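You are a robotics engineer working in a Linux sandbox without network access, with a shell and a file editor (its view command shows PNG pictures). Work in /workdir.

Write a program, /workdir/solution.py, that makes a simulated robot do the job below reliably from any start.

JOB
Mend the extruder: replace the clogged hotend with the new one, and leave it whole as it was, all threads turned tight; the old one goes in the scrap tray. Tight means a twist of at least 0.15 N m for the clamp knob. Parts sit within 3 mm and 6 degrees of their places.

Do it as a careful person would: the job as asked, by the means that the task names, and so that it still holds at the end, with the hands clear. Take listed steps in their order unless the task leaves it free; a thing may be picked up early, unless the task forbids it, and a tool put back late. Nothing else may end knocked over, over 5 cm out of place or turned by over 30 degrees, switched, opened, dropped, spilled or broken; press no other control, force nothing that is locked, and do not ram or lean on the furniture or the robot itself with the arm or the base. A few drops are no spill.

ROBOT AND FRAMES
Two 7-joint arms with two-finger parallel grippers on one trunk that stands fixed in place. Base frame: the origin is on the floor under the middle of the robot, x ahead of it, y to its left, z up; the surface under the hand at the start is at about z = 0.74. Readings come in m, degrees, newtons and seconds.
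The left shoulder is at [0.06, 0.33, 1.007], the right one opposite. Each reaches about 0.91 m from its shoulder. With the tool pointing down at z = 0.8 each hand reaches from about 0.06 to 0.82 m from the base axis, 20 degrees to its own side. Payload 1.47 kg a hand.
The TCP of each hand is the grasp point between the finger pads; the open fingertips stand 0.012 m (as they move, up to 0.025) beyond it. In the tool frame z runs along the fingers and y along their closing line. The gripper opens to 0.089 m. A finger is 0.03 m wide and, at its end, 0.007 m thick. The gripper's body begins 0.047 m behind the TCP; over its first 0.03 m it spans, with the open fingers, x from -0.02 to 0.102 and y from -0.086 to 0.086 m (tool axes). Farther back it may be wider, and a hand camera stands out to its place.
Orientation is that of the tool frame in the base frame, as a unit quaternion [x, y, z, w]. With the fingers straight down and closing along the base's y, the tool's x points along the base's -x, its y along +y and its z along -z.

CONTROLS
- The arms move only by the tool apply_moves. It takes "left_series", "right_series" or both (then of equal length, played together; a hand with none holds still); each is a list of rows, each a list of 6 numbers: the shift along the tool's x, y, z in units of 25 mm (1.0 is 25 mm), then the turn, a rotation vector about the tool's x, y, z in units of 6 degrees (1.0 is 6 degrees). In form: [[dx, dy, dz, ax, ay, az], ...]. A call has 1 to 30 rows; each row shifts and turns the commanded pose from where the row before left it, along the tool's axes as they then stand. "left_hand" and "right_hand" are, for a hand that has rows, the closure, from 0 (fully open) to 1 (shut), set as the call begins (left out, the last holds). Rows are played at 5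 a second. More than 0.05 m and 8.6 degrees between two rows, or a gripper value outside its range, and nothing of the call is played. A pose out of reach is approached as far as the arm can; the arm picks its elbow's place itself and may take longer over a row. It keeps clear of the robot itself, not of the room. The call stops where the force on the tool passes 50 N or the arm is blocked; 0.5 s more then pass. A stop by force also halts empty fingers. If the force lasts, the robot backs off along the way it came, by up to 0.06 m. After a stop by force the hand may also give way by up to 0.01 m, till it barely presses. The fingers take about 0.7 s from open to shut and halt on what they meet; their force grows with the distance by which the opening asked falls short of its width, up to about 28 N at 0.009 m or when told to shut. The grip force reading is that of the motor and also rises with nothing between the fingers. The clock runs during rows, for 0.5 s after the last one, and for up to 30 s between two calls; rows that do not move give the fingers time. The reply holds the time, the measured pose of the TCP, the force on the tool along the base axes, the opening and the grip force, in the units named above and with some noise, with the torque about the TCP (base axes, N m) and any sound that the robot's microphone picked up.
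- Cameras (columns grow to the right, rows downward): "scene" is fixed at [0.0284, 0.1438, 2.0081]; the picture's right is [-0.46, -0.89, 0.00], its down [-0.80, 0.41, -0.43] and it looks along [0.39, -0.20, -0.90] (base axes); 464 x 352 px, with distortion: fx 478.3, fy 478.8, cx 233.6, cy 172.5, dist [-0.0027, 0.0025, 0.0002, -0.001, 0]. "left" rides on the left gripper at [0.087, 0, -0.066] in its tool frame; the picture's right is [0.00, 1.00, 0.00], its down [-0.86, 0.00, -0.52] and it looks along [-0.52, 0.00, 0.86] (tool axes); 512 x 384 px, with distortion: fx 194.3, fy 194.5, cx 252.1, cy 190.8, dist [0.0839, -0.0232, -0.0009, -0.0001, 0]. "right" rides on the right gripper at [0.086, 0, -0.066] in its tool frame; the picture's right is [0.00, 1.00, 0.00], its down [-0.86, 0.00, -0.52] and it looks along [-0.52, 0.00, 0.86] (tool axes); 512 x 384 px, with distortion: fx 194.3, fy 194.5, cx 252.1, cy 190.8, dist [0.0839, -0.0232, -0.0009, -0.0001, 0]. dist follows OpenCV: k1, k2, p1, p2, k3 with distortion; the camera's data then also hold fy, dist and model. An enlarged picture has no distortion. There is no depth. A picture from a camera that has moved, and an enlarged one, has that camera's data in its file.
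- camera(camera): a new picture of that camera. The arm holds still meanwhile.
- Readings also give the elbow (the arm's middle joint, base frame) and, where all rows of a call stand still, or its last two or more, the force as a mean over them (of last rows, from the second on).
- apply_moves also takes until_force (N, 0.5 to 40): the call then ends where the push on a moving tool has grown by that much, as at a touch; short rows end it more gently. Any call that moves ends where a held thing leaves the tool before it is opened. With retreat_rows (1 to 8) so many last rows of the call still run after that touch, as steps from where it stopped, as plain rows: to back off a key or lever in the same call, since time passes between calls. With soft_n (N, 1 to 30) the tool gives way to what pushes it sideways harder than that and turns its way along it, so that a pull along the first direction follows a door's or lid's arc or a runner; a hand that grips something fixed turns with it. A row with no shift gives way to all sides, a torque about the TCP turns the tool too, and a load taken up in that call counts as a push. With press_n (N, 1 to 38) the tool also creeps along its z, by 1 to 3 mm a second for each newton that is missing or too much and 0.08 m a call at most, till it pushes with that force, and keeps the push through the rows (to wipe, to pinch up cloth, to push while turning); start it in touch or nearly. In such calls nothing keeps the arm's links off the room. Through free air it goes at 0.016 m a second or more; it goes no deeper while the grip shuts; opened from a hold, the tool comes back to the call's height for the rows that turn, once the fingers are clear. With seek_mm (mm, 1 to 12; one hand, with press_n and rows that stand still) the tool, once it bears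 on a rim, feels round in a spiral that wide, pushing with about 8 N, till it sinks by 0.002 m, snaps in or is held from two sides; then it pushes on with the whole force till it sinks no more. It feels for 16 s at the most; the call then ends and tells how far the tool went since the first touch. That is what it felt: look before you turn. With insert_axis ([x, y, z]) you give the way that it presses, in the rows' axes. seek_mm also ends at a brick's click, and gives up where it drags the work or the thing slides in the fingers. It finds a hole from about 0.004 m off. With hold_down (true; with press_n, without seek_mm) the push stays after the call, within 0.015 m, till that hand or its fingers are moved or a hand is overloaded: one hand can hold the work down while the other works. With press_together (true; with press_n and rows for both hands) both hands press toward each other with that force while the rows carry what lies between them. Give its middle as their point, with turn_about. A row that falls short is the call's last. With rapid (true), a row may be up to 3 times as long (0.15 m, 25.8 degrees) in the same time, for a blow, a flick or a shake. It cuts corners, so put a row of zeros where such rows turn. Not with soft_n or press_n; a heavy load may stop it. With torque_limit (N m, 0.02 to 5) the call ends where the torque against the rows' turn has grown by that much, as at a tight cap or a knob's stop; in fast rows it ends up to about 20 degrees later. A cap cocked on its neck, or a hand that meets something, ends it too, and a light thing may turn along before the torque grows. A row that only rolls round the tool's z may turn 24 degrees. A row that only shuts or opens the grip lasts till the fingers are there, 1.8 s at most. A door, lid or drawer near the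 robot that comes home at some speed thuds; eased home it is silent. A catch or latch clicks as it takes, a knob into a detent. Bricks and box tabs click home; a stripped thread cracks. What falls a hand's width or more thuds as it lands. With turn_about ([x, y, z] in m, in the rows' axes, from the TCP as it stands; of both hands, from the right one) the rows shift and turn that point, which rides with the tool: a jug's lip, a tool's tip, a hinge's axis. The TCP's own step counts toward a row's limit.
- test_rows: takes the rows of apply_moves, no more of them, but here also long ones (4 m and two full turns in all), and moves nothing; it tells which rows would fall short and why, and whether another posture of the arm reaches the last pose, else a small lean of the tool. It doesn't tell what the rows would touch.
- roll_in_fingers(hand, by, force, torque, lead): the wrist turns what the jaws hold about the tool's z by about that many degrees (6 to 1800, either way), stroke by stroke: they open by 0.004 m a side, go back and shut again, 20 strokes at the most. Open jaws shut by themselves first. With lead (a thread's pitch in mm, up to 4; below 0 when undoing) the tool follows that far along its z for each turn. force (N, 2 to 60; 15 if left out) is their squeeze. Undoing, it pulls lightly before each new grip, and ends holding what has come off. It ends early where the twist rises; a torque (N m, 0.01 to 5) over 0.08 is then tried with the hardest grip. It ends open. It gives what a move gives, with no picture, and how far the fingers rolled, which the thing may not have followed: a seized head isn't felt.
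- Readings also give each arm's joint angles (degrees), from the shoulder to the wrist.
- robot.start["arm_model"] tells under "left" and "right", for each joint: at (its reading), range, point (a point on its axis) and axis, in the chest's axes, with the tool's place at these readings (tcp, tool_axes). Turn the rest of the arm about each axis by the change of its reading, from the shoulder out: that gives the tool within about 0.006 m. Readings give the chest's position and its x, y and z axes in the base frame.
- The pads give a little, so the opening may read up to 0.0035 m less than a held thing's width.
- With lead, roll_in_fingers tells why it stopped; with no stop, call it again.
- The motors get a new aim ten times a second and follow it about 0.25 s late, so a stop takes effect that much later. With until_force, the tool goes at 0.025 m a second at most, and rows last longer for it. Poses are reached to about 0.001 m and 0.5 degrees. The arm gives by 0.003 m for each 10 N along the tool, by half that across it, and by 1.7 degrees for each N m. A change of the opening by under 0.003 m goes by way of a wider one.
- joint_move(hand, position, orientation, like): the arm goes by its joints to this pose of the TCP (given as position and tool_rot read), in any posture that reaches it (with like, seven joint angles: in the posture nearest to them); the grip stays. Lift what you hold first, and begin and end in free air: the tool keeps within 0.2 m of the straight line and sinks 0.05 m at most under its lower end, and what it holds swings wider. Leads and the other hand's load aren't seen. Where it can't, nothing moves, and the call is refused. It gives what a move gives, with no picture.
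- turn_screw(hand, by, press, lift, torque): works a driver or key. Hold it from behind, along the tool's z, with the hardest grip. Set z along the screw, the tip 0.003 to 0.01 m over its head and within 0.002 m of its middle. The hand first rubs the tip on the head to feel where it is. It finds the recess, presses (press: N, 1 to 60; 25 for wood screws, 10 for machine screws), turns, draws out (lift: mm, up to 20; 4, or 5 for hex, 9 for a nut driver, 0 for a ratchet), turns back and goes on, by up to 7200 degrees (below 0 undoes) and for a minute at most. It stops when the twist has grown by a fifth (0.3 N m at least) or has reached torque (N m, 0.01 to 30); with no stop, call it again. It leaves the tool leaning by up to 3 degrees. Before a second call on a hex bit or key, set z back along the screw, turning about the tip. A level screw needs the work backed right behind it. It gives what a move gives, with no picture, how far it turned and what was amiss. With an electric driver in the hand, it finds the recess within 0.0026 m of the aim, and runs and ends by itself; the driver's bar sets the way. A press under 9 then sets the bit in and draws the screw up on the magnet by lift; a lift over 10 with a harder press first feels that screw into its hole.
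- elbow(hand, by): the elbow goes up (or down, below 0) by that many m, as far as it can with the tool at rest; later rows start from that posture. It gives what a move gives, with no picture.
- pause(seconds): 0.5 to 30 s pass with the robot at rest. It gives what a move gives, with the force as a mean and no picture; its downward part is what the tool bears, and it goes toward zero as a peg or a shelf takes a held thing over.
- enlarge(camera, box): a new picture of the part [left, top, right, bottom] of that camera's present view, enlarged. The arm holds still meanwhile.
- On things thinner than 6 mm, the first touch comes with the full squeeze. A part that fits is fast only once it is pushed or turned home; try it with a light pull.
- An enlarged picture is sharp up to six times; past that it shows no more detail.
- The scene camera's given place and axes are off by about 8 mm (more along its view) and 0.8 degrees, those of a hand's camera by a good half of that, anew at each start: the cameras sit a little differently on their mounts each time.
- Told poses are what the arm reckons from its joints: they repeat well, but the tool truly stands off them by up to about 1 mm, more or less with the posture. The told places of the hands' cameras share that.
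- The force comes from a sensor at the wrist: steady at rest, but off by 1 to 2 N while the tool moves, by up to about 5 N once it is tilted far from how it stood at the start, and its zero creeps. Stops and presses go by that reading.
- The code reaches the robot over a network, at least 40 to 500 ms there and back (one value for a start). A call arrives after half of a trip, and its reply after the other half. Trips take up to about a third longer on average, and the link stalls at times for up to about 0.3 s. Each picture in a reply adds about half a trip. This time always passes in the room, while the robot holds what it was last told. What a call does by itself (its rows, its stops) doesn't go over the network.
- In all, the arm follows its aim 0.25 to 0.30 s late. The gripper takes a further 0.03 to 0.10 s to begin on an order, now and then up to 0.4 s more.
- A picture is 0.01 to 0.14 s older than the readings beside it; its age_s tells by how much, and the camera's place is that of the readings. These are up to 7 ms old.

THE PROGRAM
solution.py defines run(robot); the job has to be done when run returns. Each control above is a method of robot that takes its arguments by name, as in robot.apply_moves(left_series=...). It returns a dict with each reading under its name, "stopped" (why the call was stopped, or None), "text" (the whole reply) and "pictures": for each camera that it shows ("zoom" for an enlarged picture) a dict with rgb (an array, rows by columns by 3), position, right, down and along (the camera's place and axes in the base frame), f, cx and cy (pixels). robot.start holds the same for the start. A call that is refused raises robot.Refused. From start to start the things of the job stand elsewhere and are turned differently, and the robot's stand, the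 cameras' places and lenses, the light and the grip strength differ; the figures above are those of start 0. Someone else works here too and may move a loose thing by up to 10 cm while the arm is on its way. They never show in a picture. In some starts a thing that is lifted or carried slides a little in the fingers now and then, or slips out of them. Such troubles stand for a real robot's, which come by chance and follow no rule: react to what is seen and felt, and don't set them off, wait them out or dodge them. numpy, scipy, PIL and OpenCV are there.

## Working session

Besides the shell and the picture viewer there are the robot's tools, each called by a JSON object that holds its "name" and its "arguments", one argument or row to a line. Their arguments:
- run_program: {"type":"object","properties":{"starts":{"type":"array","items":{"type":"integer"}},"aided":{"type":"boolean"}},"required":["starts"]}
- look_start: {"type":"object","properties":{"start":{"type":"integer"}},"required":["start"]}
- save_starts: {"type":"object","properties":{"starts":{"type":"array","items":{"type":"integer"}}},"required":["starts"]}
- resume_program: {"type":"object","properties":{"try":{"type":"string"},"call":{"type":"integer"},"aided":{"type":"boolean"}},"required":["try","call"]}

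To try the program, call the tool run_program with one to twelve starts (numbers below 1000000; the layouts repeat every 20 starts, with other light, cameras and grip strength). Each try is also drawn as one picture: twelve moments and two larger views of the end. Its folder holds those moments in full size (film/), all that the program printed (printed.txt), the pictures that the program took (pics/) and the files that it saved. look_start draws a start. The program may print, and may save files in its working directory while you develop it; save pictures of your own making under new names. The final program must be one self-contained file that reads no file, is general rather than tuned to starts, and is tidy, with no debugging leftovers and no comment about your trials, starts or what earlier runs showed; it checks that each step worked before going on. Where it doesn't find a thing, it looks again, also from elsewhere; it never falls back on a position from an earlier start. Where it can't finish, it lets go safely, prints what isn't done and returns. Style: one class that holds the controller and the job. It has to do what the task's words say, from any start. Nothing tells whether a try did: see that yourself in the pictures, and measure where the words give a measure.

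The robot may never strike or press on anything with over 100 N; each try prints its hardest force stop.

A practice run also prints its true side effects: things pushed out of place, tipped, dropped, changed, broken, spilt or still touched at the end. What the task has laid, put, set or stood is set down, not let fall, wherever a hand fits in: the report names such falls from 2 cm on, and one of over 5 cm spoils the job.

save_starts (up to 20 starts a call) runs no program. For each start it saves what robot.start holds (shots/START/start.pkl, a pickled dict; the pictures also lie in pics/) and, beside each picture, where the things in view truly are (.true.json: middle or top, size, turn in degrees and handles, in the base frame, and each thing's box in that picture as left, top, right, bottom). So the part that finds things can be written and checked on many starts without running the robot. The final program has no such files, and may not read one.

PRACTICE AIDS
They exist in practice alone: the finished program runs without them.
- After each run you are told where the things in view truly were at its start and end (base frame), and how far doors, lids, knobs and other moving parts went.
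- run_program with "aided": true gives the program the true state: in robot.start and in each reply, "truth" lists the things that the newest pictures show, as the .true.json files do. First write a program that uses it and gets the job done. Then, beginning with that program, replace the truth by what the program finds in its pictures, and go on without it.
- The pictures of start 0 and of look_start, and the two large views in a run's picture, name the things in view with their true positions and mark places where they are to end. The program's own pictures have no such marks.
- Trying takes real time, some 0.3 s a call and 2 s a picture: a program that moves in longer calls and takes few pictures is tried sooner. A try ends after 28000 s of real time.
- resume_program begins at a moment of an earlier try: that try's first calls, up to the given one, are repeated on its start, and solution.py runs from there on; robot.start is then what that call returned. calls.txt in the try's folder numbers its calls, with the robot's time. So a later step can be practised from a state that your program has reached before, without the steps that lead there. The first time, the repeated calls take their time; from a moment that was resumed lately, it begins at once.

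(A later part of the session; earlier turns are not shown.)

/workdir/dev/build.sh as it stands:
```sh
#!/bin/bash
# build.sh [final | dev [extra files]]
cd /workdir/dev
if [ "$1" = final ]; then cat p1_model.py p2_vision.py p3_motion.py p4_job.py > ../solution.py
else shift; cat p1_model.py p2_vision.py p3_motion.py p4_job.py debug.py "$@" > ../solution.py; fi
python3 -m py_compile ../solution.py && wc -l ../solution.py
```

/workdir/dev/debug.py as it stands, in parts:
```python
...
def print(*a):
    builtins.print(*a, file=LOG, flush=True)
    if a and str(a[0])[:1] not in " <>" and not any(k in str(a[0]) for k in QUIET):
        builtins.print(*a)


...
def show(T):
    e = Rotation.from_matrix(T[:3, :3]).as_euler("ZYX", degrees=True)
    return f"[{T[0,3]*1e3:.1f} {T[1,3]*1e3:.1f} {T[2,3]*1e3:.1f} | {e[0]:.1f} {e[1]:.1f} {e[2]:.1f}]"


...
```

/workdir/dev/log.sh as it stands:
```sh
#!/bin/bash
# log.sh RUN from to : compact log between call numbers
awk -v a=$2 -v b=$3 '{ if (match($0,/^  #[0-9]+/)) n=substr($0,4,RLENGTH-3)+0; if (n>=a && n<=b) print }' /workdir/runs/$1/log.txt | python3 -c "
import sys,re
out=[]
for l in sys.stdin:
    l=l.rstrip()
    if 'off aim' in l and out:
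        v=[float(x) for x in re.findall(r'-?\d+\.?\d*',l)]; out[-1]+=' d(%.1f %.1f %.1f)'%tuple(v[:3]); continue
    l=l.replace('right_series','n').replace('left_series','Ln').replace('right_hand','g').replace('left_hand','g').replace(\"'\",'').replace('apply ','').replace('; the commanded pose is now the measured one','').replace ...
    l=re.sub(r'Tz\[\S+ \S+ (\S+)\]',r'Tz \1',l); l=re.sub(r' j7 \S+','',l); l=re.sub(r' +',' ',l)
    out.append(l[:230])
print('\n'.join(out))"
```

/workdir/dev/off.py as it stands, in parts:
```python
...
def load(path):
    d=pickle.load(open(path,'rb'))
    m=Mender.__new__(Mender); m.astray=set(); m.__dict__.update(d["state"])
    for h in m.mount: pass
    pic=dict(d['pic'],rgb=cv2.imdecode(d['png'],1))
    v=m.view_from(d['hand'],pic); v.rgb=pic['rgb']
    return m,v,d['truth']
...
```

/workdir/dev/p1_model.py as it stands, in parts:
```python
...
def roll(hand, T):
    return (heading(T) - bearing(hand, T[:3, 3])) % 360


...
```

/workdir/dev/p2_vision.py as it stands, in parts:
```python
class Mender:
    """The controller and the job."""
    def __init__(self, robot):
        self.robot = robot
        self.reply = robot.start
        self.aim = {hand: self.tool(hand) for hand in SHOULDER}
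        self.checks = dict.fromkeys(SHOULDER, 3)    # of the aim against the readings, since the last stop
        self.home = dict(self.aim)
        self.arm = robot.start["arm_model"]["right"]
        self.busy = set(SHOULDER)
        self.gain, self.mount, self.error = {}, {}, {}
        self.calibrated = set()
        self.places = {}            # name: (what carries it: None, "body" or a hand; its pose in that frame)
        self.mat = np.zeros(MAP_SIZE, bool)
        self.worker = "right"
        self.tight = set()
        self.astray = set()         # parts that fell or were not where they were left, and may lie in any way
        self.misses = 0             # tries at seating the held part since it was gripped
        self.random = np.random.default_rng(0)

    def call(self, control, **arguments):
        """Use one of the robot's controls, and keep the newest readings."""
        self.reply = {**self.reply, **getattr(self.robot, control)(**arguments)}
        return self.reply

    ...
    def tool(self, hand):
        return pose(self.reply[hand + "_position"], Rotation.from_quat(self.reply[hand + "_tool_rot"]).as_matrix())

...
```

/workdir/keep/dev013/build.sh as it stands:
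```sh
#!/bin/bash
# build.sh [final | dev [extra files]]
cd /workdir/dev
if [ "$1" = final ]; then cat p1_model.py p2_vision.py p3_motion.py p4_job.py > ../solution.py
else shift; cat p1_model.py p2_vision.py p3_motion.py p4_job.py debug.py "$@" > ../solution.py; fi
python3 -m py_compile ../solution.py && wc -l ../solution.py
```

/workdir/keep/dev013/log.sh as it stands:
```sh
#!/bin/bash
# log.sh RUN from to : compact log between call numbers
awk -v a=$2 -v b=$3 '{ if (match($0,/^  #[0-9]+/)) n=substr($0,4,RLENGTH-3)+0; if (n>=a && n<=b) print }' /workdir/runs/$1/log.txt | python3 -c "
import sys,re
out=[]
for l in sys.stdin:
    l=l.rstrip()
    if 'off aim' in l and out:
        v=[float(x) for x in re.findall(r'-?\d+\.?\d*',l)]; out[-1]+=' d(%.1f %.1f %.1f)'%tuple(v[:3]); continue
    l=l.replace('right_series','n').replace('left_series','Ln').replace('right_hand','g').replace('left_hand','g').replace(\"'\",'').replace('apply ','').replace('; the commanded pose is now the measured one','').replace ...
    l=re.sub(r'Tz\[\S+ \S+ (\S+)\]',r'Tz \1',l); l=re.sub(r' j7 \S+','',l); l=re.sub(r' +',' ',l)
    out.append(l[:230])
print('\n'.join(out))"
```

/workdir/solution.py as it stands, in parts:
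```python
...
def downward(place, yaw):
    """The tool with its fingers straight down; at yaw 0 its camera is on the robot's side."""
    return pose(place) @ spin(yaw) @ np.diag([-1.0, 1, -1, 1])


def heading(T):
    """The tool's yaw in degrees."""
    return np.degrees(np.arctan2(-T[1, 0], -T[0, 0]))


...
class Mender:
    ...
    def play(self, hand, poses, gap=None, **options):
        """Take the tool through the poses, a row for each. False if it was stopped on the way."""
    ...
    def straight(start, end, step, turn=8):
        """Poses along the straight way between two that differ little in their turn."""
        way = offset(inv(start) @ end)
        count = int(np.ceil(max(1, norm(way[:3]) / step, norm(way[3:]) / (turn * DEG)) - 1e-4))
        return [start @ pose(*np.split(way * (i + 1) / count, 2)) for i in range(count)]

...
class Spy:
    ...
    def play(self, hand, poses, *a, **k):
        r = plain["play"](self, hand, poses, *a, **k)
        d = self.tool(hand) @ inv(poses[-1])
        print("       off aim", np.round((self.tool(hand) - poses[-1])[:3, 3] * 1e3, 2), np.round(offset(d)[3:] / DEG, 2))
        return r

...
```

{"name": "run_program", "arguments": {
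  "starts": [0,3,6,14,17,19,12,8],
  "aided": true
}}

```text
start 0: the program ran to its end; ended at 675 s after 284 calls; force stops 0; side effects: none; picture: runs/019_start0/film.png
truly, at the start (base frame, m): extruder body middle [0.459, -0.135, 0.761], turned -122.0 degrees; new hotend middle [0.489, -0.011, 0.751], turned 155.0 degrees; hotend clamp middle [0.448, -0.129, 0.765], turned -122.0 degrees; fan shroud middle [0.43, -0.117, 0.766], turned -122.0 degrees; clamp knob middle [0.463, -0.104, 0.787], turned -122.0 degrees; clamp knob middle [0.433, -0.153, 0.787], turned -122.0 degrees; clogged hotend middle [0.425, -0.114, 0.759], turned -122.0 degrees; scrap top [0.525, 0.13, 0.744], turned -90.0 degrees; scrap tray middle [0.525, 0.13, 0.754], turned -90.0 degrees; plug-in relay middle [0.516, 0.275, 0.764], turned -90.0 degrees; leaflet middle [0.78, -0.218, 0.873], turned -87.0 degrees; blade fuse middle [0.516, 0.32, 0.759], turned -90.0 degrees; terminal plug middle [0.564, 0.294, 0.759], turned -90.0 degrees; parts stand middle [0.54, 0.32, 0.748], turned -90.0 degrees; blade fuse middle [0.516, 0.365, 0.759], turned -90.0 degrees
truly, at the end (base frame, m): extruder body middle [0.463, -0.125, 0.761], turned -113.0 degrees; new hotend middle [0.426, -0.11, 0.759], turned -19.0 degrees; hotend clamp middle [0.438, -0.183, 0.751], turned -146.0 degrees; fan shroud middle [0.32, -0.075, 0.758], turned -100.0 degrees; clamp knob middle [0.555, -0.07, 0.751], turned -1.0 degrees; clamp knob middle [0.553, -0.205, 0.751], turned 123.0 degrees; clogged hotend middle [0.524, 0.13, 0.755], turned -153.0 degrees; scrap top [0.525, 0.13, 0.744], turned -90.0 degrees; blade fuse middle [0.516, 0.365, 0.759], turned -90.0 degrees;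 leaflet middle [0.78, -0.218, 0.873], turned -87.0 degrees; blade fuse middle [0.516, 0.32, 0.759], turned -90.0 degrees; plug-in relay middle [0.516, 0.275, 0.764], turned -90.0 degrees; scrap tray middle [0.525, 0.13, 0.754], turned -90.0 degrees; terminal plug middle [0.564, 0.346, 0.759], turned -90.0 degrees; parts stand middle [0.54, 0.32, 0.748], turned -90.0 degrees; terminal plug middle [0.564, 0.294, 0.759], turned -90.0 degrees
Stopped: the clamp did not get there in many tries.

start 3: the program ran to its end; ended at 213 s after 85 calls; force stops 0; side effects: none; picture: runs/019_start3/film.png
truly, at the start (base frame, m): extruder body middle [0.559, -0.193, 0.761], turned -153.0 degrees; new hotend middle [0.467, -0.035, 0.751], turned -97.0 degrees; hotend clamp middle [0.553, -0.182, 0.765], turned -153.0 degrees; fan shroud middle [0.544, -0.163, 0.766], turned -153.0 degrees; clamp knob middle [0.579, -0.168, 0.787], turned -153.0 degrees; clamp knob middle [0.528, -0.195, 0.787], turned -153.0 degrees; clogged hotend middle [0.541, -0.157, 0.759], turned -153.0 degrees; scrap top [0.44, 0.083, 0.744], turned -57.0 degrees; scrap tray middle [0.44, 0.083, 0.754], turned -57.0 degrees; plug-in relay middle [0.516, 0.325, 0.764], turned -90.0 degrees
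truly, at the end (base frame, m): extruder body middle [0.562, -0.193, 0.761], turned -149.0 degrees; new hotend middle [0.467, -0.035, 0.751], turned -97.0 degrees; hotend clamp middle [0.556, -0.182, 0.765], turned -149.0 degrees; fan shroud middle [0.545, -0.164, 0.766], turned -149.0 degrees; clamp knob middle [0.586, -0.047, 0.751], turned 82.0 degrees; clamp knob middle [0.531, -0.198, 0.787], turned -149.0 degrees; clogged hotend middle [0.542, -0.159, 0.759], turned -149.0 degrees; scrap top [0.44, 0.083, 0.744], turned -57.0 degrees; leaflet middle [0.82, -0.098, 0.873], turned -97.0 degrees; scrap tray middle [0.44, 0.083, 0.754], turned -57.0 degrees; blade fuse middle [0.516, 0.415, 0.759], turned -90.0 degrees; blade fuse middle [0.516, 0.37, 0.759], turned -90.0 degrees; plug-in relay middle [0.516, 0.325, 0.764], turned -90.0 degrees; terminal plug middle [0.564, 0.396, 0.759], turned -90.0 degrees; parts stand middle [0.54, 0.37, 0.748], turned -90.0 degrees; terminal plug middle [0.564, 0.344, 0.759], turned -90.0 degrees
Stopped: the left knob did not stay where it was seen.

start 6: the program ran to its end; ended at 647 s after 306 calls; force stops 0; side effects: none; picture: runs/019_start6/film.png
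truly, at the start (base frame, m): extruder body middle [0.469, -0.126, 0.761], turned -93.0 degrees; new hotend middle [0.48, 0.109, 0.751], turned 91.0 degrees; hotend clamp middle [0.457, -0.125, 0.765], turned -93.0 degrees; fan shroud middle [0.435, -0.124, 0.766], turned -93.0 degrees; clamp knob middle [0.458, -0.096, 0.787], turned -93.0 degrees; clamp knob middle [0.456, -0.154, 0.787], turned -93.0 degrees; clogged hotend middle [0.43, -0.124, 0.759], turned -93.0 degrees; scrap top [0.607, 0.03, 0.744], turned 91.0 degrees; scrap tray middle [0.607, 0.03, 0.754], turned 91.0 degrees; plug-in relay middle [0.516, 0.325, 0.764], turned -90.0 degrees
truly, at the end (base frame, m): extruder body middle [0.473, -0.127, 0.761], turned -85.0 degrees; new hotend middle [0.434, -0.13, 0.759], turned -86.0 degrees; hotend clamp middle [0.46, -0.128, 0.765], turned -86.0 degrees; fan shroud middle [0.44, -0.129, 0.766], turned -86.0 degrees; clamp knob middle [0.398, -0.037, 0.751], turned -8.0 degrees; clamp knob middle [0.526, -0.229, 0.751], turned 161.0 degrees; clogged hotend middle [0.61, 0.03, 0.755], turned -86.0 degrees; scrap top [0.607, 0.03, 0.744], turned 91.0 degrees; scrap tray middle [0.607, 0.03, 0.754], turned 91.0 degrees; blade fuse middle [0.516, 0.415, 0.759], turned -90.0 degrees; blade fuse middle [0.516, 0.37, 0.759], turned -90.0 degrees; plug-in relay middle [0.516, 0.325, 0.764], turned -90.0 degrees; terminal plug middle [0.564, 0.396, 0.759], turned -90.0 degrees; parts stand middle [0.54, 0.37, 0.748], turned -90.0 degrees; terminal plug middle [0.564, 0.344, 0.759], turned -90.0 degrees; leaflet middle [0.812, -0.075, 0.873], turned -94.0 degrees
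Stopped: the left knob did not stay where it was seen.

start 14: the program ran to its end; ended at 805 s after 350 calls; force stops 0; side effects: none; picture: runs/019_start14/film.png
truly, at the start (base frame, m): extruder body middle [0.575, -0.043, 0.761], turned -85.0 degrees; new hotend middle [0.554, 0.045, 0.751], turned -99.0 degrees; hotend clamp middle [0.562, -0.045, 0.765], turned -85.0 degrees; fan shroud middle [0.541, -0.046, 0.766], turned -85.0 degrees; clamp knob middle [0.56, -0.016, 0.787], turned -85.0 degrees; clamp knob middle [0.564, -0.073, 0.787], turned -85.0 degrees; clogged hotend middle [0.535, -0.047, 0.759], turned -85.0 degrees; scrap top [0.471, 0.152, 0.744], turned -99.0 degrees; scrap tray middle [0.471, 0.152, 0.754], turned -99.0 degrees; plug-in relay middle [0.516, 0.325, 0.764], turned -90.0 degrees; terminal plug middle [0.564, 0.344, 0.759], turned -90.0 degrees; blade fuse middle [0.516, 0.37, 0.759], turned -90.0 degrees; parts stand middle [0.54, 0.37, 0.748], turned -90.0 degrees; blade fuse middle [0.516, 0.415, 0.759], turned -90.0 degrees; terminal plug middle [0.564, 0.396, 0.759], turned -90.0 degrees; thumb nut middle [0.661, 0.34, 0.751], turned 90.0 degrees
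truly, at the end (base frame, m): extruder body middle [0.6, -0.123, 0.761], turned -90.0 degrees; new hotend middle [0.56, -0.123, 0.759], turned -90.0 degrees; hotend clamp middle [0.587, -0.123, 0.765], turned -90.0 degrees; fan shroud middle [0.566, -0.123, 0.766], turned -90.0 degrees; clamp knob middle [0.587, -0.152, 0.787], turned -175.0 degrees; clamp knob middle [0.587, -0.094, 0.787], turned -105.0 degrees; clogged hotend middle [0.479, 0.157, 0.755], turned -3.0 degrees; scrap top [0.471, 0.152, 0.744], turned -99.0 degrees; leaflet middle [0.808, 0.017, 0.873], turned -98.0 degrees; blade fuse middle [0.516, 0.415, 0.759], turned -90.0 degrees; blade fuse middle [0.516, 0.37, 0.759], turned -90.0 degrees; plug-in relay middle [0.516, 0.325, 0.764], turned -90.0 degrees; scrap tray middle [0.471, 0.152, 0.754], turned -99.0 degrees; terminal plug middle [0.564, 0.396, 0.759], turned -90.0 degrees; parts stand middle [0.54, 0.37, 0.748], turned -90.0 degrees; terminal plug middle [0.564, 0.344, 0.759], turned -90.0 degrees
The left knob bears a twist of 0.21 N m.
The right knob bears a twist of 0.21 N m.
The extruder is mended, and the old hotend lies in the scrap tray.

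start 17: the program ran to its end; ended at 170 s after 69 calls; force stops 0; side effects: none; picture: runs/019_start17/film.png
truly, at the start (base frame, m): extruder body middle [0.52, -0.202, 0.761], turned -75.0 degrees; new hotend middle [0.617, -0.081, 0.751], turned 89.0 degrees; hotend clamp middle [0.508, -0.205, 0.765], turned -75.0 degrees; fan shroud middle [0.487, -0.211, 0.766], turned -75.0 degrees; clamp knob middle [0.5, -0.177, 0.787], turned -75.0 degrees; clamp knob middle [0.515, -0.233, 0.787], turned -75.0 degrees; clogged hotend middle [0.481, -0.212, 0.759], turned -75.0 degrees; scrap top [0.563, 0.03, 0.744], turned 152.0 degrees; scrap tray middle [0.563, 0.03, 0.754], turned 152.0 degrees; plug-in relay middle [0.516, 0.325, 0.764], turned -90.0 degrees
truly, at the end (base frame, m): extruder body middle [0.52, -0.202, 0.761], turned -72.0 degrees; new hotend middle [0.617, -0.081, 0.751], turned 89.0 degrees; hotend clamp middle [0.509, -0.206, 0.765], turned -72.0 degrees; fan shroud middle [0.488, -0.212, 0.766], turned -72.0 degrees; clamp knob middle [0.464, -0.156, 0.751], turned 116.0 degrees; clamp knob middle [0.518, -0.233, 0.787], turned -72.0 degrees; clogged hotend middle [0.483, -0.214, 0.759], turned -72.0 degrees; scrap top [0.563, 0.03, 0.744], turned 152.0 degrees; scrap tray middle [0.563, 0.03, 0.754], turned 152.0 degrees; leaflet middle [0.774, -0.119, 0.873], turned -93.0 degrees; blade fuse middle [0.516, 0.415, 0.759], turned -90.0 degrees; blade fuse middle [0.516, 0.37, 0.759], turned -90.0 degrees; plug-in relay middle [0.516, 0.325, 0.764], turned -90.0 degrees; terminal plug middle [0.564, 0.396, 0.759], turned -90.0 degrees; parts stand middle [0.54, 0.37, 0.748], turned -90.0 degrees; terminal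 plug middle [0.564, 0.344, 0.759], turned -90.0 degrees
Stopped: the left knob did not stay where it was seen.

start 19: the program ran to its end; ended at 933 s after 395 calls; force stops 0; side effects: none; picture: runs/019_start19/film.png
truly, at the start (base frame, m): extruder body middle [0.603, -0.282, 0.761], turned -114.0 degrees; new hotend middle [0.522, -0.146, 0.751], turned -143.0 degrees; hotend clamp middle [0.591, -0.277, 0.765], turned -114.0 degrees; fan shroud middle [0.572, -0.268, 0.766], turned -114.0 degrees; clamp knob middle [0.603, -0.251, 0.787], turned -114.0 degrees; clamp knob middle [0.58, -0.304, 0.787], turned -114.0 degrees; clogged hotend middle [0.566, -0.266, 0.759], turned -114.0 degrees; scrap top [0.524, 0.014, 0.744], turned 97.0 degrees; scrap tray middle [0.524, 0.014, 0.754], turned 97.0 degrees; plug-in relay middle [0.516, 0.175, 0.764], turned -90.0 degrees; terminal plug middle [0.564, 0.194, 0.759], turned -90.0 degrees; blade fuse middle [0.516, 0.22, 0.759], turned -90.0 degrees; parts stand middle [0.54, 0.22, 0.748], turned -90.0 degrees; blade fuse middle [0.516, 0.265, 0.759], turned -90.0 degrees; terminal plug middle [0.564, 0.246, 0.759], turned -90.0 degrees; thumb nut middle [0.661, 0.19, 0.751], turned 90.0 degrees
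truly, at the end (base frame, m): extruder body middle [0.603, -0.282, 0.761], turned -114.0 degrees; new hotend middle [0.566, -0.266, 0.759], turned -114.0 degrees; hotend clamp middle [0.591, -0.277, 0.765], turned -113.0 degrees; fan shroud middle [0.572, -0.269, 0.766], turned -114.0 degrees; clamp knob middle [0.603, -0.251, 0.787], turned -165.0 degrees; clamp knob middle [0.579, -0.304, 0.787], turned -136.0 degrees; clogged hotend middle [0.523, 0.013, 0.755], turned -33.0 degrees; scrap top [0.524, 0.014, 0.744], turned 97.0 degrees; leaflet middle [0.803, -0.175, 0.873], turned -93.0 degrees; scrap tray middle [0.524, 0.014, 0.754], turned 97.0 degrees; blade fuse middle [0.516, 0.265, 0.759], turned -90.0 degrees; blade fuse middle [0.516, 0.22, 0.759], turned -90.0 degrees; terminal plug middle [0.564, 0.246, 0.759], turned -90.0 degrees; plug-in relay middle [0.516, 0.175, 0.764], turned -90.0 degrees; parts stand middle [0.54, 0.22, 0.748], turned -90.0 degrees; terminal plug middle [0.564, 0.194, 0.759], turned -90.0 degrees
The left knob bears a twist of 0.20 N m.
The right knob bears a twist of 0.20 N m.
The extruder is mended, and the old hotend lies in the scrap tray.

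start 12: the program ran to its end; ended at 182 s after 73 calls; force stops 0; side effects: none; picture: runs/019_start12/film.png
truly, at the start (base frame, m): extruder body middle [0.651, -0.197, 0.761], turned -72.0 degrees; new hotend middle [0.522, -0.132, 0.751], turned 174.0 degrees; hotend clamp middle [0.64, -0.201, 0.765], turned -72.0 degrees; fan shroud middle [0.619, -0.207, 0.766], turned -72.0 degrees; clamp knob middle [0.631, -0.173, 0.787], turned -72.0 degrees; clamp knob middle [0.648, -0.229, 0.787], turned -72.0 degrees; clogged hotend middle [0.614, -0.209, 0.759], turned -72.0 degrees; scrap top [0.625, 0.08, 0.744], turned -90.0 degrees; scrap tray middle [0.625, 0.08, 0.754], turned -90.0 degrees; plug-in relay middle [0.616, 0.225, 0.764], turned -90.0 degrees; blade fuse middle [0.616, 0.27, 0.759], turned -90.0 degrees; terminal plug middle [0.664, 0.244, 0.759], turned -90.0 degrees; blade fuse middle [0.616, 0.315, 0.759], turned -90.0 degrees; parts stand middle [0.64, 0.27, 0.748], turned -90.0 degrees; terminal plug middle [0.664, 0.296, 0.759], turned -90.0 degrees; thumb nut middle [0.761, 0.24, 0.751], turned 90.0 degrees
truly, at the end (base frame, m): extruder body middle [0.654, -0.195, 0.761], turned -69.0 degrees; new hotend middle [0.522, -0.132, 0.751], turned 174.0 degrees; hotend clamp middle [0.642, -0.2, 0.765], turned -69.0 degrees; fan shroud middle [0.622, -0.208, 0.766], turned -69.0 degrees; clamp knob middle [0.558, -0.125, 0.751], turned 103.0 degrees; clamp knob middle [0.652, -0.227, 0.787], turned -69.0 degrees; clogged hotend middle [0.616, -0.209, 0.759], turned -69.0 degrees; scrap top [0.625, 0.08, 0.744], turned -90.0 degrees; scrap tray middle [0.625, 0.08, 0.754], turned -90.0 degrees; plug-in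 relay middle [0.616, 0.225, 0.764], turned -90.0 degrees; blade fuse middle [0.616, 0.315, 0.759], turned -90.0 degrees; leaflet middle [0.963, -0.063, 0.873], turned -89.0 degrees; terminal plug middle [0.664, 0.244, 0.759], turned -90.0 degrees; blade fuse middle [0.616, 0.27, 0.759], turned -90.0 degrees; parts stand middle [0.64, 0.27, 0.748], turned -90.0 degrees; terminal plug middle [0.664, 0.296, 0.759], turned -90.0 degrees
Stopped: the left knob did not stay where it was seen.

start 8: the program ran to its end; ended at 236 s after 94 calls; force stops 0; side effects: none; picture: runs/019_start8/film.png
truly, at the start (base frame, m): extruder body middle [0.684, -0.086, 0.761], turned -109.0 degrees; new hotend middle [0.555, -0.057, 0.751], turned 130.0 degrees; hotend clamp middle [0.672, -0.082, 0.765], turned -109.0 degrees; fan shroud middle [0.652, -0.075, 0.766], turned -109.0 degrees; clamp knob middle [0.682, -0.054, 0.787], turned -109.0 degrees; clamp knob middle [0.663, -0.109, 0.787], turned -109.0 degrees; clogged hotend middle [0.647, -0.073, 0.759], turned -109.0 degrees; scrap top [0.622, 0.107, 0.744], turned 131.0 degrees; plug-in relay middle [0.566, 0.275, 0.764], turned -90.0 degrees; blade fuse middle [0.566, 0.32, 0.759], turned -90.0 degrees; terminal plug middle [0.614, 0.294, 0.759], turned -90.0 degrees; blade fuse middle [0.566, 0.365, 0.759], turned -90.0 degrees; parts stand middle [0.59, 0.32, 0.748], turned -90.0 degrees; terminal plug middle [0.614, 0.346, 0.759], turned -90.0 degrees; scrap tray middle [0.622, 0.107, 0.754], turned 131.0 degrees; thumb nut middle [0.711, 0.29, 0.751], turned 90.0 degrees
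truly, at the end (base frame, m): extruder body middle [0.684, -0.085, 0.761], turned -107.0 degrees; new hotend middle [0.555, -0.057, 0.751], turned 130.0 degrees; hotend clamp middle [0.673, -0.082, 0.765], turned -107.0 degrees; fan shroud middle [0.652, -0.076, 0.766], turned -107.0 degrees; clamp knob middle [0.586, -0.146, 0.751], turned 28.0 degrees; clamp knob middle [0.655, -0.175, 0.751], turned -27.0 degrees; clogged hotend middle [0.646, -0.074, 0.759], turned -107.0 degrees; scrap top [0.622, 0.107, 0.744], turned 131.0 degrees; leaflet middle [0.883, -0.066, 0.873], turned -83.0 degrees; scrap tray middle [0.622, 0.107, 0.754], turned 131.0 degrees; blade fuse middle [0.566, 0.365, 0.759], turned -90.0 degrees; blade fuse middle [0.566, 0.32, 0.759], turned -90.0 degrees; plug-in relay middle [0.566, 0.275, 0.764], turned -90.0 degrees; terminal plug middle [0.614, 0.346, 0.759], turned -90.0 degrees; parts stand middle [0.59, 0.32, 0.748], turned -90.0 degrees; terminal plug middle [0.614, 0.294, 0.759], turned -90.0 degrees
Stopped: the right arm did not get where it had to go.
```

```bash
cd /workdir/dev; ./build.sh final >/dev/null; export OMP_NUM_THREADS=1 OPENBLAS_NUM_THREADS=1; echo "== 14 body"; grep -n -E "expected|body #" ../runs/019_start14/log.txt | awk '/body/' | cut -c1-110 | awk '{k=$(NF-6)$(NF-5); k2=substr($(NF-6),1,3) substr($(NF-5),1,3); if (k2!=l || /expected/) print; l=k2}' | head -14; for r in 17 3 6; do echo "== $r"; grep -E "fit\(|search\(|DROP|expected|^> (pick|find)" ../runs/019_start$r/log.txt | tail -16 | cut -c1-120; done; echo == 8; ./log.sh 019_start8 86 94 | tail -14
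```

```text
== 14 body
3:  search(1.6s) body #2: edge 0.73 cover 0.81 [572.4 -49.3 735.0 | 4.4 -0.1 -1.1]
19:  fit(0.2s) body #11: edge 0.22 cover 0.71 [575.1 -41.0 731.5 | -0.7 0.4 -0.1]
20:  search(1.6s) body #11: edge 0.87 cover 0.84 [571.8 -38.5 734.3 | 4.5 -0.3 1.0]
27:  fit(0.2s) body #16: edge 0.22 cover 0.47 [571.6 -34.7 738.7 | 3.7 -0.2 0.7]
28:  search(1.5s) body #16: edge 0.83 cover 0.62 [557.1 -34.4 735.5 | 4.9 0.7 1.1]
32:  fit(0.2s) body #19: edge 0.31 cover 0.52 [555.2 -37.7 738.5 | 3.9 0.9 0.7]
33:  search(1.5s) body #19: edge 0.91 cover 0.81 [552.2 -49.0 736.0 | 4.5 0.9 -0.4]
37:  fit(0.2s) body #22: edge 0.49 cover 0.60 [556.7 -54.3 734.4 | 4.9 -0.1 0.5]
38:  search(1.9s) body #22: edge 0.92 cover 0.92 [566.7 -53.4 735.1 | 4.9 -0.5 0.1]
48:  fit(0.2s) body #25: edge 0.67 cover 0.75 [562.1 -44.7 739.9 | 5.0 -0.0 -0.0]
131:  fit(0.2s) body #56: edge 0.77 cover 0.86 [562.6 -43.1 739.8 | 7.7 -0.0 -0.0]
263:  fit(0.1s) body #99: edge 0.61 cover 0.66 [562.1 -42.3 740.0 | 9.3 0.1 0.2]
386:  search(0.9s) body #133: edge 0.86 cover 0.86 [584.9 -123.7 739.9 | 2.2 -0.1 0.1]
== 17
  fit(0.0s) left knob #52: edge 0.00 cover 0.00 [499.2 -177.5 744.9 | 15.0 0.0 0.0]
  search(2.1s) left knob #52: edge 0.94 cover 0.84 [457.8 -155.5 797.1 | -7.1 -6.0 -179.4]
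  fit(0.1s) left knob #54: edge 1.00 cover 0.79 [464.0 -153.2 798.1 | -4.5 -0.0 178.3]
  search(2.6s) left knob #54: edge 1.00 cover 0.77 [464.2 -153.1 798.1 | 167.6 0.2 -178.0]
  fit(0.1s) left knob #58: edge 1.00 cover 0.71 [464.3 -157.5 798.1 | -5.5 1.0 -179.1]
  search(3.0s) left knob #58: edge 1.00 cover 0.71 [464.2 -157.2 797.8 | -169.9 -0.8 178.9]
  fit(0.0s) left knob #60: edge 1.00 cover 0.75 [462.4 -153.1 798.2 | -169.0 0.9 -178.3]
  search(2.5s) left knob #60: edge 1.00 cover 0.76 [462.3 -152.9 798.2 | -166.6 0.9 -178.1]
  fit(0.1s) left knob #62: edge 0.96 cover 0.59 [463.9 -155.8 796.7 | -167.0 -1.8 179.4]
  search(2.8s) left knob #62: edge 0.98 cover 0.60 [463.0 -155.2 796.2 | 174.6 -1.2 -179.7]
  fit(0.0s) left knob #64: edge 1.00 cover 0.81 [462.3 -154.5 797.6 | 178.3 1.4 -179.5]
  search(2.5s) left knob #64: edge 1.00 cover 0.81 [462.2 -154.5 797.7 | -0.7 -1.4 179.5]
  fit(0.1s) left knob #66: edge 1.00 cover 0.81 [463.9 -154.4 797.1 | 4.9 0.1 178.5]
  search(2.6s) left knob #66: edge 1.00 cover 0.81 [463.9 -154.4 797.1 | 5.1 0.2 178.5]
  fit(0.1s) left knob #68: edge 0.98 cover 0.70 [463.9 -157.5 797.7 | 7.0 0.6 -178.6]
  search(2.9s) left knob #68: edge 1.00 cover 0.69 [463.7 -157.1 797.4 | -135.3 0.3 178.8]
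== 3
  fit(0.0s) left knob #52: edge 0.00 cover 0.00 [579.4 -167.7 744.9 | -62.4 0.0 0.0]
  search(2.2s) left knob #52: edge 1.00 cover 0.90 [586.4 -45.9 796.9 | -43.1 -0.3 -179.9]
  fit(0.1s) left knob #54: edge 1.00 cover 0.87 [586.6 -46.3 797.2 | -43.9 0.2 179.1]
  search(2.5s) left knob #54: edge 1.00 cover 0.88 [586.6 -46.2 797.2 | 135.2 -0.0 -179.1]
  fit(0.1s) left knob #56: edge 0.99 cover 0.80 [585.4 -44.6 797.7 | 133.0 1.4 -179.4]
  search(2.6s) left knob #56: edge 1.00 cover 0.80 [585.6 -44.9 797.6 | 110.9 1.2 -179.8]
  fit(0.1s) left knob #64: edge 1.00 cover 0.70 [587.0 -46.4 797.4 | 104.8 -0.7 -179.1]
  search(2.2s) left knob #64: edge 0.96 cover 0.70 [586.5 -46.0 797.2 | 113.4 -0.3 -179.4]
  fit(0.1s) left knob #66: edge 0.99 cover 0.73 [585.8 -47.7 797.6 | 111.8 -1.1 179.1]
  search(2.5s) left knob #66: edge 0.98 cover 0.73 [585.8 -47.6 797.6 | 99.8 -1.2 179.3]
  fit(0.1s) left knob #74: edge 1.00 cover 0.79 [587.6 -45.7 797.9 | 98.0 0.4 -178.9]
  search(2.5s) left knob #74: edge 1.00 cover 0.79 [587.6 -45.7 797.9 | -81.9 -0.5 179.0]
  fit(0.0s) left knob #76: edge 1.00 cover 0.71 [586.2 -46.9 797.1 | -84.2 1.0 -179.7]
  search(2.5s) left knob #76: edge 1.00 cover 0.71 [586.0 -46.7 796.9 | -84.5 0.9 -179.5]
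  fit(0.0s) left knob #84: edge 1.00 cover 0.82 [587.3 -46.3 797.7 | -85.0 -0.2 179.1]
  search(2.4s) left knob #84: edge 1.00 cover 0.82 [587.2 -46.3 797.6 | -69.1 0.0 179.0]
== 6
  fit(0.0s) left knob #291: edge 0.00 cover 0.00 [459.1 -99.6 744.9 | 4.4 0.0 0.0]
  search(2.2s) left knob #291: edge 0.98 cover 0.91 [398.0 -37.2 796.3 | -23.9 -0.5 179.6]
  fit(0.0s) left knob #293: edge 0.98 cover 0.88 [399.0 -37.2 796.9 | -30.7 0.4 179.1]
  search(2.6s) left knob #293: edge 0.98 cover 0.88 [399.2 -37.1 797.0 | 167.7 -0.7 -179.2]
  fit(0.1s) left knob #295: edge 0.99 cover 0.71 [398.2 -38.3 796.8 | -35.0 0.4 -179.0]
  search(2.3s) left knob #295: edge 1.00 cover 0.72 [398.2 -38.2 796.8 | 142.3 -0.4 179.1]
  fit(0.0s) left knob #297: edge 0.99 cover 0.87 [399.0 -37.9 796.9 | 148.0 -1.1 -179.7]
  search(2.6s) left knob #297: edge 1.00 cover 0.86 [399.3 -37.8 797.1 | 149.4 -1.2 -179.7]
  fit(0.0s) left knob #299: edge 0.98 cover 0.82 [397.4 -36.3 797.6 | 146.5 1.6 -179.5]
  search(2.5s) left knob #299: edge 0.98 cover 0.83 [397.3 -36.3 797.7 | 142.1 1.6 -179.7]
  fit(0.0s) left knob #301: edge 0.99 cover 0.79 [399.4 -38.2 796.9 | 142.8 -1.1 -179.7]
  search(2.4s) left knob #301: edge 1.00 cover 0.78 [399.4 -38.1 796.8 | 159.5 -1.2 -180.0]
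  fit(0.0s) left knob #303: edge 0.98 cover 0.87 [398.5 -36.7 797.0 | 146.9 0.5 -178.9]
  search(2.4s) left knob #303: edge 0.99 cover 0.88 [398.5 -36.7 796.9 | -17.0 -0.2 178.7]
  fit(0.1s) left knob #305: edge 0.99 cover 0.75 [399.1 -38.8 797.2 | -16.1 0.8 -179.0]
  search(2.5s) left knob #305: edge 1.00 cover 0.75 [399.1 -38.9 797.3 | -15.0 0.8 -178.9]
== 8
< see True
 #92 t234 {g: 0.606 rapid: True n: 10} p[656.4 -170.0 837.3] ely -0.23 F[-0.3 0.8 0.0] Tz 0.05 gap34.7/0.0 d(-1.7 12.1 -0.7)
 #93 t235 {g: 0.606 rapid: True n: 9} p[655.0 -171.2 838.4] ely -0.24 F[0.0 0.1 -0.1] Tz 0.03 gap34.7/0.0 d(-3.1 10.9 0.4)
Stopped: the right arm did not get where it had to go.
Not done: the right knob has not been taken off.
Not done: the shroud has not been taken off.
Not done: the clamp has not been taken off.
Not done: the old hotend has not been put in the scrap tray.
Not done: the new hotend has not been fitted.
Not done: the clamp has not been fitted.
Not done: the shroud has not been fitted.
Not done: the left knob has not been fitted.
Not done: the right knob has not been fitted.
 #94 t236 {n: 4} p[653.9 -171.6 861.4] ely -0.23 F[-0.1 0.3 0.1] Tz 0.05 gap34.7/0.0 d(-1.1 -0.4 -38.6)
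```

```bash
cd /workdir/dev; export OMP_NUM_THREADS=1 OPENBLAS_NUM_THREADS=1; grep -E "^  #(8[6-9]|9[0-4]) |off aim|fit\(|search\(" ../runs/019_start8/log.txt | tail -12 | cut -c1-210; python3 - <<'EOF'
from off import *
for p in sorted(glob.glob('/workdir/runs/019_start8/v09*.pkl')):
    m,v,tr=load(p); print(p[-9:], m.reply['right_joint angles'], show(m.tool('right')), roll('right',m.tool('right')))
last=None
for p in sorted(glob.glob('/workdir/runs/019_start14/v1[0-3]*.pkl')):
    m,v,tr=load(p)
    b=[t['centre'] for t in tr if t['name']=='extruder body']
    print(p[-9:-4], b, np.round(m.reply['right_position'],3), m.load('right'))
EOF
./log.sh 019_start14 124 133 | cut -c1-150; echo == 0;  grep -E "fit\(|search\(|DROP|expected|^> (pick|find|seat|bring)|^< lower" ../runs/019_start0/log.txt | sed -n '/DROP new/,$p' | head -50 | cut -c1-110
```

```text
  fit(0.1s) right knob #89: edge 0.00 cover 0.03 [635.2 -190.1 704.0 | 128.2 -0.2 -0.1]
  search(2.4s) right knob #89: edge 1.00 cover 0.77 [653.8 -173.6 796.4 | -65.0 -0.7 -178.8]
  #90 t229 apply {'right_hand': 0.606, 'rapid': True, 'right_series': 7} p[659.5, -166.5, 838.0] j7 -57.7 ely -0.16 F[0.1, 0.1, -0.1] Tz[-0.03, 0.02, 0.02] gap34.7/0.0  
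       off aim [-0.22 -0.08  0.  ] [-0.15  0.03  0.1 ]
  fit(0.1s) right knob #91: edge 0.99 cover 0.69 [654.8 -172.6 796.6 | -65.0 -1.4 179.0]
  search(2.5s) right knob #91: edge 1.00 cover 0.70 [654.6 -172.7 796.5 | -52.0 -1.2 178.8]
  #92 t234 apply {'right_hand': 0.606, 'rapid': True, 'right_series': 10} p[656.4, -170.0, 837.3] j7 -35.2 ely -0.23 F[-0.3, 0.8, 0.0] Tz[-0.09, -0.02, 0.05] gap34.7/0.0  
       off aim [-1.67 12.06 -0.7 ] [-2.5000e-01 -4.0000e-02  1.0624e+02]
  #93 t235 apply {'right_hand': 0.606, 'rapid': True, 'right_series': 9} p[655.0, -171.2, 838.4] j7 -28.8 ely -0.24 F[0.0, 0.1, -0.1] Tz[-0.02, 0.01, 0.03] gap34.7/0.0  
       off aim [-3.07 10.86  0.4 ] [ -0.64  -0.46 101.32]
  #94 t236 apply {'right_series': 4} p[653.9, -171.6, 861.4] j7 -29.4 ely -0.23 F[-0.1, 0.3, 0.1] Tz[-0.05, -0.01, 0.05] gap34.7/0.0  
       off aim [ -1.1  -0.4 -38.6] [ 0.14 -0.45  0.  ]
v091r.pkl [44.1, 85.9, -97.1, 41.3, 70.7, 111.3, -57.7] [659.5 -166.5 838.0 | 54.5 25.1 178.6] 219.24964666473767
v107r [[0.575, -0.041, 0.761]] [ 0.424 -0.086  0.838] None
v109r [[0.575, -0.041, 0.761]] [ 0.411 -0.08   0.838] None
v111r [[0.575, -0.041, 0.761]] [ 0.563 -0.042  0.838] None
v119r [[0.598, -0.123, 0.761]] [ 0.595 -0.226  0.838] None
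v121r [[0.598, -0.123, 0.761]] [ 0.567 -0.202  0.838] None
v126r [[0.598, -0.123, 0.761]] [ 0.582 -0.235  0.786] clamp
v131r [[0.598, -0.123, 0.761]] [ 0.58  -0.235  0.838] None
v133r [[0.598, -0.123, 0.761]] [ 0.537 -0.046  0.837] None
v134r [[0.598, -0.123, 0.761]] [ 0.537 -0.046  0.837] None
v135r [[0.598, -0.123, 0.761]] [ 0.537 -0.046  0.837] None
v137r [[0.598, -0.123, 0.761]] [ 0.522 -0.13   0.838] None
 #124 t324 {uf: 12 n: 8} p[568.2 -201.3 800.9] ely -0.15 F[-0.1 -0.5 -0.2] Tz -0.02 gap80.1/28.0 d(1.1 0.3 0.4)
> put right clamp aside (after call 124)
> set_aside right clamp right (after call 124)
 #125 t325 {n: 5} p[582.3 -234.8 786.2] ely -0.14 F[0.2 -0.2 -0.1] Tz 0.0 gap80.1/28.0 d(1.3 0.1 0.4)
> see_held right clamp (after call 126)
 fit(0.0s) clamp #126: edge 0.99 cover 0.91 [580.4 -235.1 748.9 | 6.6 0.1 -0.2]
< see_held True
> lower right (after call 126)
 #127 t328 {uf: 2.5 n: 11} p[582.7 -234.1 759.4] ely -0.14 F[0.0 -0.4 0.3] Tz -0.01 gap80.1/28.0 STOP row 10 : the force on the tool changed by as muc
 #128 t330 {uf: 2.5 n: 4} p[582.4 -235.4 759.2] ely -0.14 F[0.1 0.1 0.3] Tz -0.02 gap80.1/28.0 STOP row 3 : the force on the tool changed by as much a
< lower 0.0009858091093875032
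 #129 t331 {g: 0.0 n: 1} p[582.4 -235.5 759.2] ely -0.14 F[0.1 0.1 0.1] Tz -0.01 gap88.9/0.0 mean[0.03 0.01 0.04] d(0.0 -0.1 0.2)
> come_to clamp aside (after call 129)
 #130 t333 {g: 0.0 n: 7} p[580.2 -235.2 837.6] ely -0.15 F[0.1 -0.1 -0.3] Tz -0.01 gap88.9/0.0 d(-0.5 0.3 -0.4)
> see right clamp (after call 130)
 fit(0.0s) clamp #131: edge 0.99 cover 0.91 [581.2 -234.6 721.0 | 7.5 0.0 0.0]
< see True
> is_at clamp aside (after call 131)
< is_at True
> bring old hotend tray (after call 131)
> come_to old hotend tray (after call 131)
 #132 t335 {g: 0.595 n: 8} p[537.2 -46.1 837.3] ely -0.11 F[0.2 -0.2 0.0] Tz -0.01 gap35.7/0.0 d(0.1 0.3 -0.7)
> see right old hotend (after call 132)
 fit(0.1s) body #133: edge 0.05 cover 0.19 [567.5 -42.2 739.7 | 9.4 -0.0 -0.0]
 search(0.9s) body #133: edge 0.86 cover 0.86 [584.9 -123.7 739.9 | 2.2 -0.1 0.1]
 fit(0.1s) old hotend #133: edge 0.19 cover 0.16 [585.1 -123.6 739.4 | 2.3 -0.2 -0.3]
 fit(0.1s) old hotend #133: edge 0.14 cover 0.18 [584.3 -123.0 744.5 | 2.6 0.1 -0.1]
The old hotend is not where it was expected.
> find right old hotend (after call 133)
> spot right old hotend (after call 133)
 search(2.9s) old hotend #135: edge 0.91 cover 0.75 [556.5 -132.5 741.1 | -8.8 -13.8 3.1]
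< spot True
< see False
== 0
DROP new hotend seat 1.0 from 58 mm, off body 36 (call 163)
  fit(0.3s) new hotend #167: edge 0.61 cover 0.46 [447.8 -117.2 731.6 | -24.4 4.5 -0.7]
  search(3.6s) new hotend #167: edge 0.89 cover 0.85 [451.0 -122.3 742.4 | -15.1 -0.4 -14.4]
> pick right new hotend (after call 167)
< lower 0.0005943321222535713
> seat right new hotend (after call 170)
  fit(0.2s) new hotend #172: edge 0.83 cover 0.91 [451.3 -120.0 788.9 | -23.2 -0.0 -0.0]
  fit(0.2s) new hotend #172: edge 0.85 cover 0.91 [450.3 -119.6 787.9 | -23.1 0.3 -0.1]
  fit(0.2s) new hotend #172: edge 0.86 cover 0.85 [450.2 -119.5 787.8 | -23.1 0.3 -0.1]
  fit(0.2s) new hotend #172: edge 0.85 cover 0.85 [450.1 -119.5 787.7 | -23.1 0.3 -0.1]
  fit(0.1s) new hotend #172: edge 0.29 cover 0.21 [448.9 -119.2 777.8 | -23.4 0.3 -0.0]
  fit(0.2s) new hotend #172: edge 0.85 cover 0.91 [450.2 -119.5 787.8 | -23.1 0.4 -0.1]
  fit(0.2s) new hotend #172: edge 0.85 cover 0.84 [450.1 -119.5 787.7 | -23.2 0.4 -0.1]
  fit(0.2s) new hotend #172: edge 0.72 cover 0.75 [444.7 -117.4 779.9 | -23.4 6.4 -0.0]
  fit(0.2s) new hotend #172: edge 0.51 cover 0.65 [444.3 -117.3 777.1 | -23.4 11.0 -0.0]
  fit(0.2s) new hotend #172: edge 0.85 cover 0.84 [450.3 -119.6 787.9 | -23.1 0.3 -0.1]
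  fit(0.2s) new hotend #172: edge 0.85 cover 0.84 [450.3 -119.5 787.8 | -23.1 0.3 -0.1]
  fit(0.2s) new hotend #172: edge 0.44 cover 0.89 [452.9 -120.8 790.4 | -23.4 -12.1 -0.0]
  fit(0.2s) new hotend #172: edge 0.40 cover 0.87 [453.8 -121.0 787.1 | -23.2 -15.3 -0.0]
  fit(0.1s) body #172: edge 0.78 cover 0.68 [450.4 -119.8 740.5 | -22.4 -0.0 0.1]
< lower 0.00011616332502140114
  fit(0.2s) new hotend #174: edge 0.89 cover 0.84 [450.3 -120.7 768.0 | -22.3 0.3 -0.0]
  fit(0.1s) body #174: edge 0.82 cover 0.66 [450.2 -119.9 740.4 | -22.4 -0.0 0.1]
< lower 0.0015667409813711064
> seat right new hotend (after call 176)
  fit(0.2s) new hotend #178: edge 0.85 cover 0.86 [449.4 -119.6 789.5 | -22.2 0.2 -0.1]
  fit(0.1s) body #178: edge 0.79 cover 0.67 [450.3 -119.8 740.5 | -22.4 0.0 0.1]
< lower 0.0001794263664131046
  fit(0.3s) new hotend #180: edge 0.88 cover 0.88 [450.6 -120.7 767.9 | -22.7 -0.1 -0.2]
  fit(0.1s) body #180: edge 0.78 cover 0.66 [450.2 -120.0 740.5 | -22.4 -0.0 0.1]
< lower 0.0007914018577989124
  fit(0.1s) body #185: edge 0.69 cover 0.69 [450.2 -119.7 740.5 | -22.3 0.1 0.1]
  search(1.0s) body #185: edge 0.71 cover 0.69 [450.2 -119.7 740.4 | -22.3 0.2 0.1]
  fit(0.2s) new hotend #185: edge 0.89 cover 0.90 [450.6 -120.1 739.4 | -22.7 -0.1 0.0]
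> bring clamp seat (after call 185)
  fit(0.0s) clamp #187: edge 0.99 cover 0.80 [424.1 -260.9 721.0 | -37.7 0.0 -0.0]
> pick right clamp (after call 187)
< lower -0.0001312667664021827
> seat right clamp (after call 190)
DROP clamp seat 0.6 from 58 mm, off body 53 (call 191)
  fit(0.0s) clamp #195: edge 0.00 cover 0.00 [450.1 -120.3 721.0 | -22.4 0.1 -0.2]
  search(1.9s) clamp #195: edge 0.91 cover 0.93 [434.4 -183.4 721.0 | -52.5 -0.1 -0.0]
  fit(0.0s) clamp #197: edge 0.64 cover 0.77 [436.7 -179.3 721.2 | -49.6 0.0 0.0]
  search(0.6s) clamp #197: edge 0.66 cover 0.77 [436.9 -179.3 721.5 | -49.6 0.1 -0.0]
> pick right clamp (after call 197)
< lower 0.0292687332335978
  fit(0.1s) clamp #201: edge 1.00 cover 0.78 [440.2 -179.0 726.4 | -53.3 3.0 6.3]
  search(2.4s) clamp #201: edge 1.00 cover 0.78 [440.2 -179.0 726.3 | -53.3 3.0 6.2]
> pick right clamp (after call 201)
< lower 0.01907810146018485
```

```bash
cd /workdir/dev; ./log.sh 019_start14 111 120 | cut -c1-170; ls ../runs/019_start14/film; grep -i -E "moved|someone|side" ../runs/019_start14/calls.txt ../runs/019_start14/printed.txt | head
```

```text
 #112 t298 {uf: 4 n: 13} p[562.6 -42.3 777.2] ely -0.10 F[0.1 -0.2 -0.3] Tz -0.01 gap88.9/0.0 d(0.2 -0.5 -0.4)
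< lower -0.00041110336643579437
 #113 t300 {g: 0.234 n: 1} p[562.5 -42.2 777.5] ely -0.10 F[0.2 -0.1 0.1] Tz -0.01 gap80.1/27.0 mean[0.17 -0.19 0.04] d(0.1 -0.4 -0.1)
 #114 t302 {uf: 12 n: 6} p[562.7 -41.5 804.5] ely -0.10 F[0.0 -0.1 -0.7] Tz -0.02 gap80.1/29.0 d(0.3 0.3 -0.1)
> put right clamp aside (after call 114)
> set_aside right clamp right (after call 114)
 #115 t303 {n: 5} p[566.1 -60.6 815.7] ely -0.11 F[-0.2 -0.2 -0.1] Tz -0.01 gap80.1/28.0 d(0.3 0.3 0.1)
DROP clamp aside 0.3 from 58 mm off body 22 (call 115)
 #116 t304 {g: 0.009 n: 2} p[571.1 -89.6 814.9] ely -0.11 F[0.4 0.0 -0.4] Tz -0.01 gap87.8/0.0 d(0.2 -0.3 -0.7)
 #117 t308 {g: 0.234 n: 11} p[595.0 -225.2 785.3] ely -0.13 F[0.1 -0.1 0.0] Tz -0.01 gap67.9/0.0 d(-0.1 -0.2 -0.3)
The clamp has slipped out of the fingers.
 LOST right clamp (after call 117)
> come_to clamp aside (after call 117)
 #118 t310 {g: 0.0 n: 6} p[594.6 -225.6 837.5] ely -0.14 F[0.3 -0.5 -0.1] Tz -0.01 gap88.9/0.0 d(-0.3 -0.4 -0.5)
> see right clamp (after call 118)
 fit(0.0s) clamp #119: edge 0.00 cover 0.04 [594.8 -225.1 721.0 | -6.4 0.3 0.1]
 search(2.0s) clamp #119: edge 0.94 cover 0.90 [566.8 -197.9 726.1 | 8.0 -0.3 5.6]
< see True
 #120 t313 {g: 0.0 n: 3} p[567.4 -201.5 837.5] ely -0.16 F[-0.1 -0.3 0.1] Tz -0.02 gap88.9/0.0 d(0.3 -0.1 -0.5)
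> see right clamp (after call 120)
 fit(0.0s) clamp #121: edge 0.97 cover 0.93 [566.2 -197.1 726.0 | 7.1 0.6 7.1]
 search(2.6s) clamp #121: edge 0.97 cover 0.93 [566.1 -197.2 725.9 | 7.2 0.6 7.0]
< see True
> is_at clamp aside (after call 121)
< is_at False
> pick right clamp (after call 121)
> lower right (after call 121)
00_0s.png
01_26s.png
02_70s.png
03_110s.png
04_144s.png
05_184s.png
06_262s.png
07_325s.png
08_412s.png
09_509s.png
10_702s.png
11_805s.png
```

```bash
cd /workdir/dev; cat ../runs/*/log.txt ../runs/*/printed.txt 2>/dev/null | grep -o "STOP .*" | sed -E 's/[0-9.]+/N/g' | cut -c1-170 | sort | uniq -c | sort -rn | head -12; cat > x7.py <<'EOF'


def experiment(robot):
    m = Mender(robot)
    h = "right"
    def rep(tag):
        r = m.call("camera", camera=h)
        cv2.imwrite(f"x_{tag}.png", r["pictures"][h]["rgb"][..., ::-1])
        builtins.print(tag, np.round(m.reply["right_position"], 3), m.reply["right_finger_gap"], m.reply["right_wrist_force"], [(t["name"][:8], t["centre"], t["tilt"], t["foot_top_z"][1]) for t in r["truth"] if t["name"] in ("extruder body", "hotend clamp")])
    rep("a")
    start = m.aim[h]
    for i, (x, y, z) in enumerate(((0.577, -0.12, 0.8149), (0.583, -0.155, 0.808), (0.589, -0.19, 0.796), (0.595, -0.225, 0.7853))):
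        m.play(h, m.straight(m.aim[h], downward((x, y, z), heading(start)), 0.015), 0.068)
        rep(f"b{i}")
EOF
python3 - <<'EOF'
s=open('/workdir/dev/p2_vision.py').read()
print('arm_model' in s)
EOF
./build.sh dev x7.py; sed -i 's/robot.start\["arm_model"\]\["right"\]/robot.start.get("arm_model", {}).get("right")/' ../solution.py
```

```text
    757 STOP stopped in row N (right hand): the force on the tool changed by as much as was asked; the commanded pose now lies on the row's line, as far along as the tool got
    113 STOP stopped in row N (right hand): the torque grew by the amount asked; the commanded pose is now the measured one
     56 STOP stopped in row N (left hand): the force on the tool changed by as much as was asked; the commanded pose now lies on the row's line, as far along as the tool got
     14 STOP stopped in row N (right hand): the arm was blocked (forearm on something outside); the commanded pose is now the measured one
      5 STOP stopped (right hand): the arm was blocked (forearm on something outside); the commanded pose is now the measured one
True
1508 ../solution.py
```

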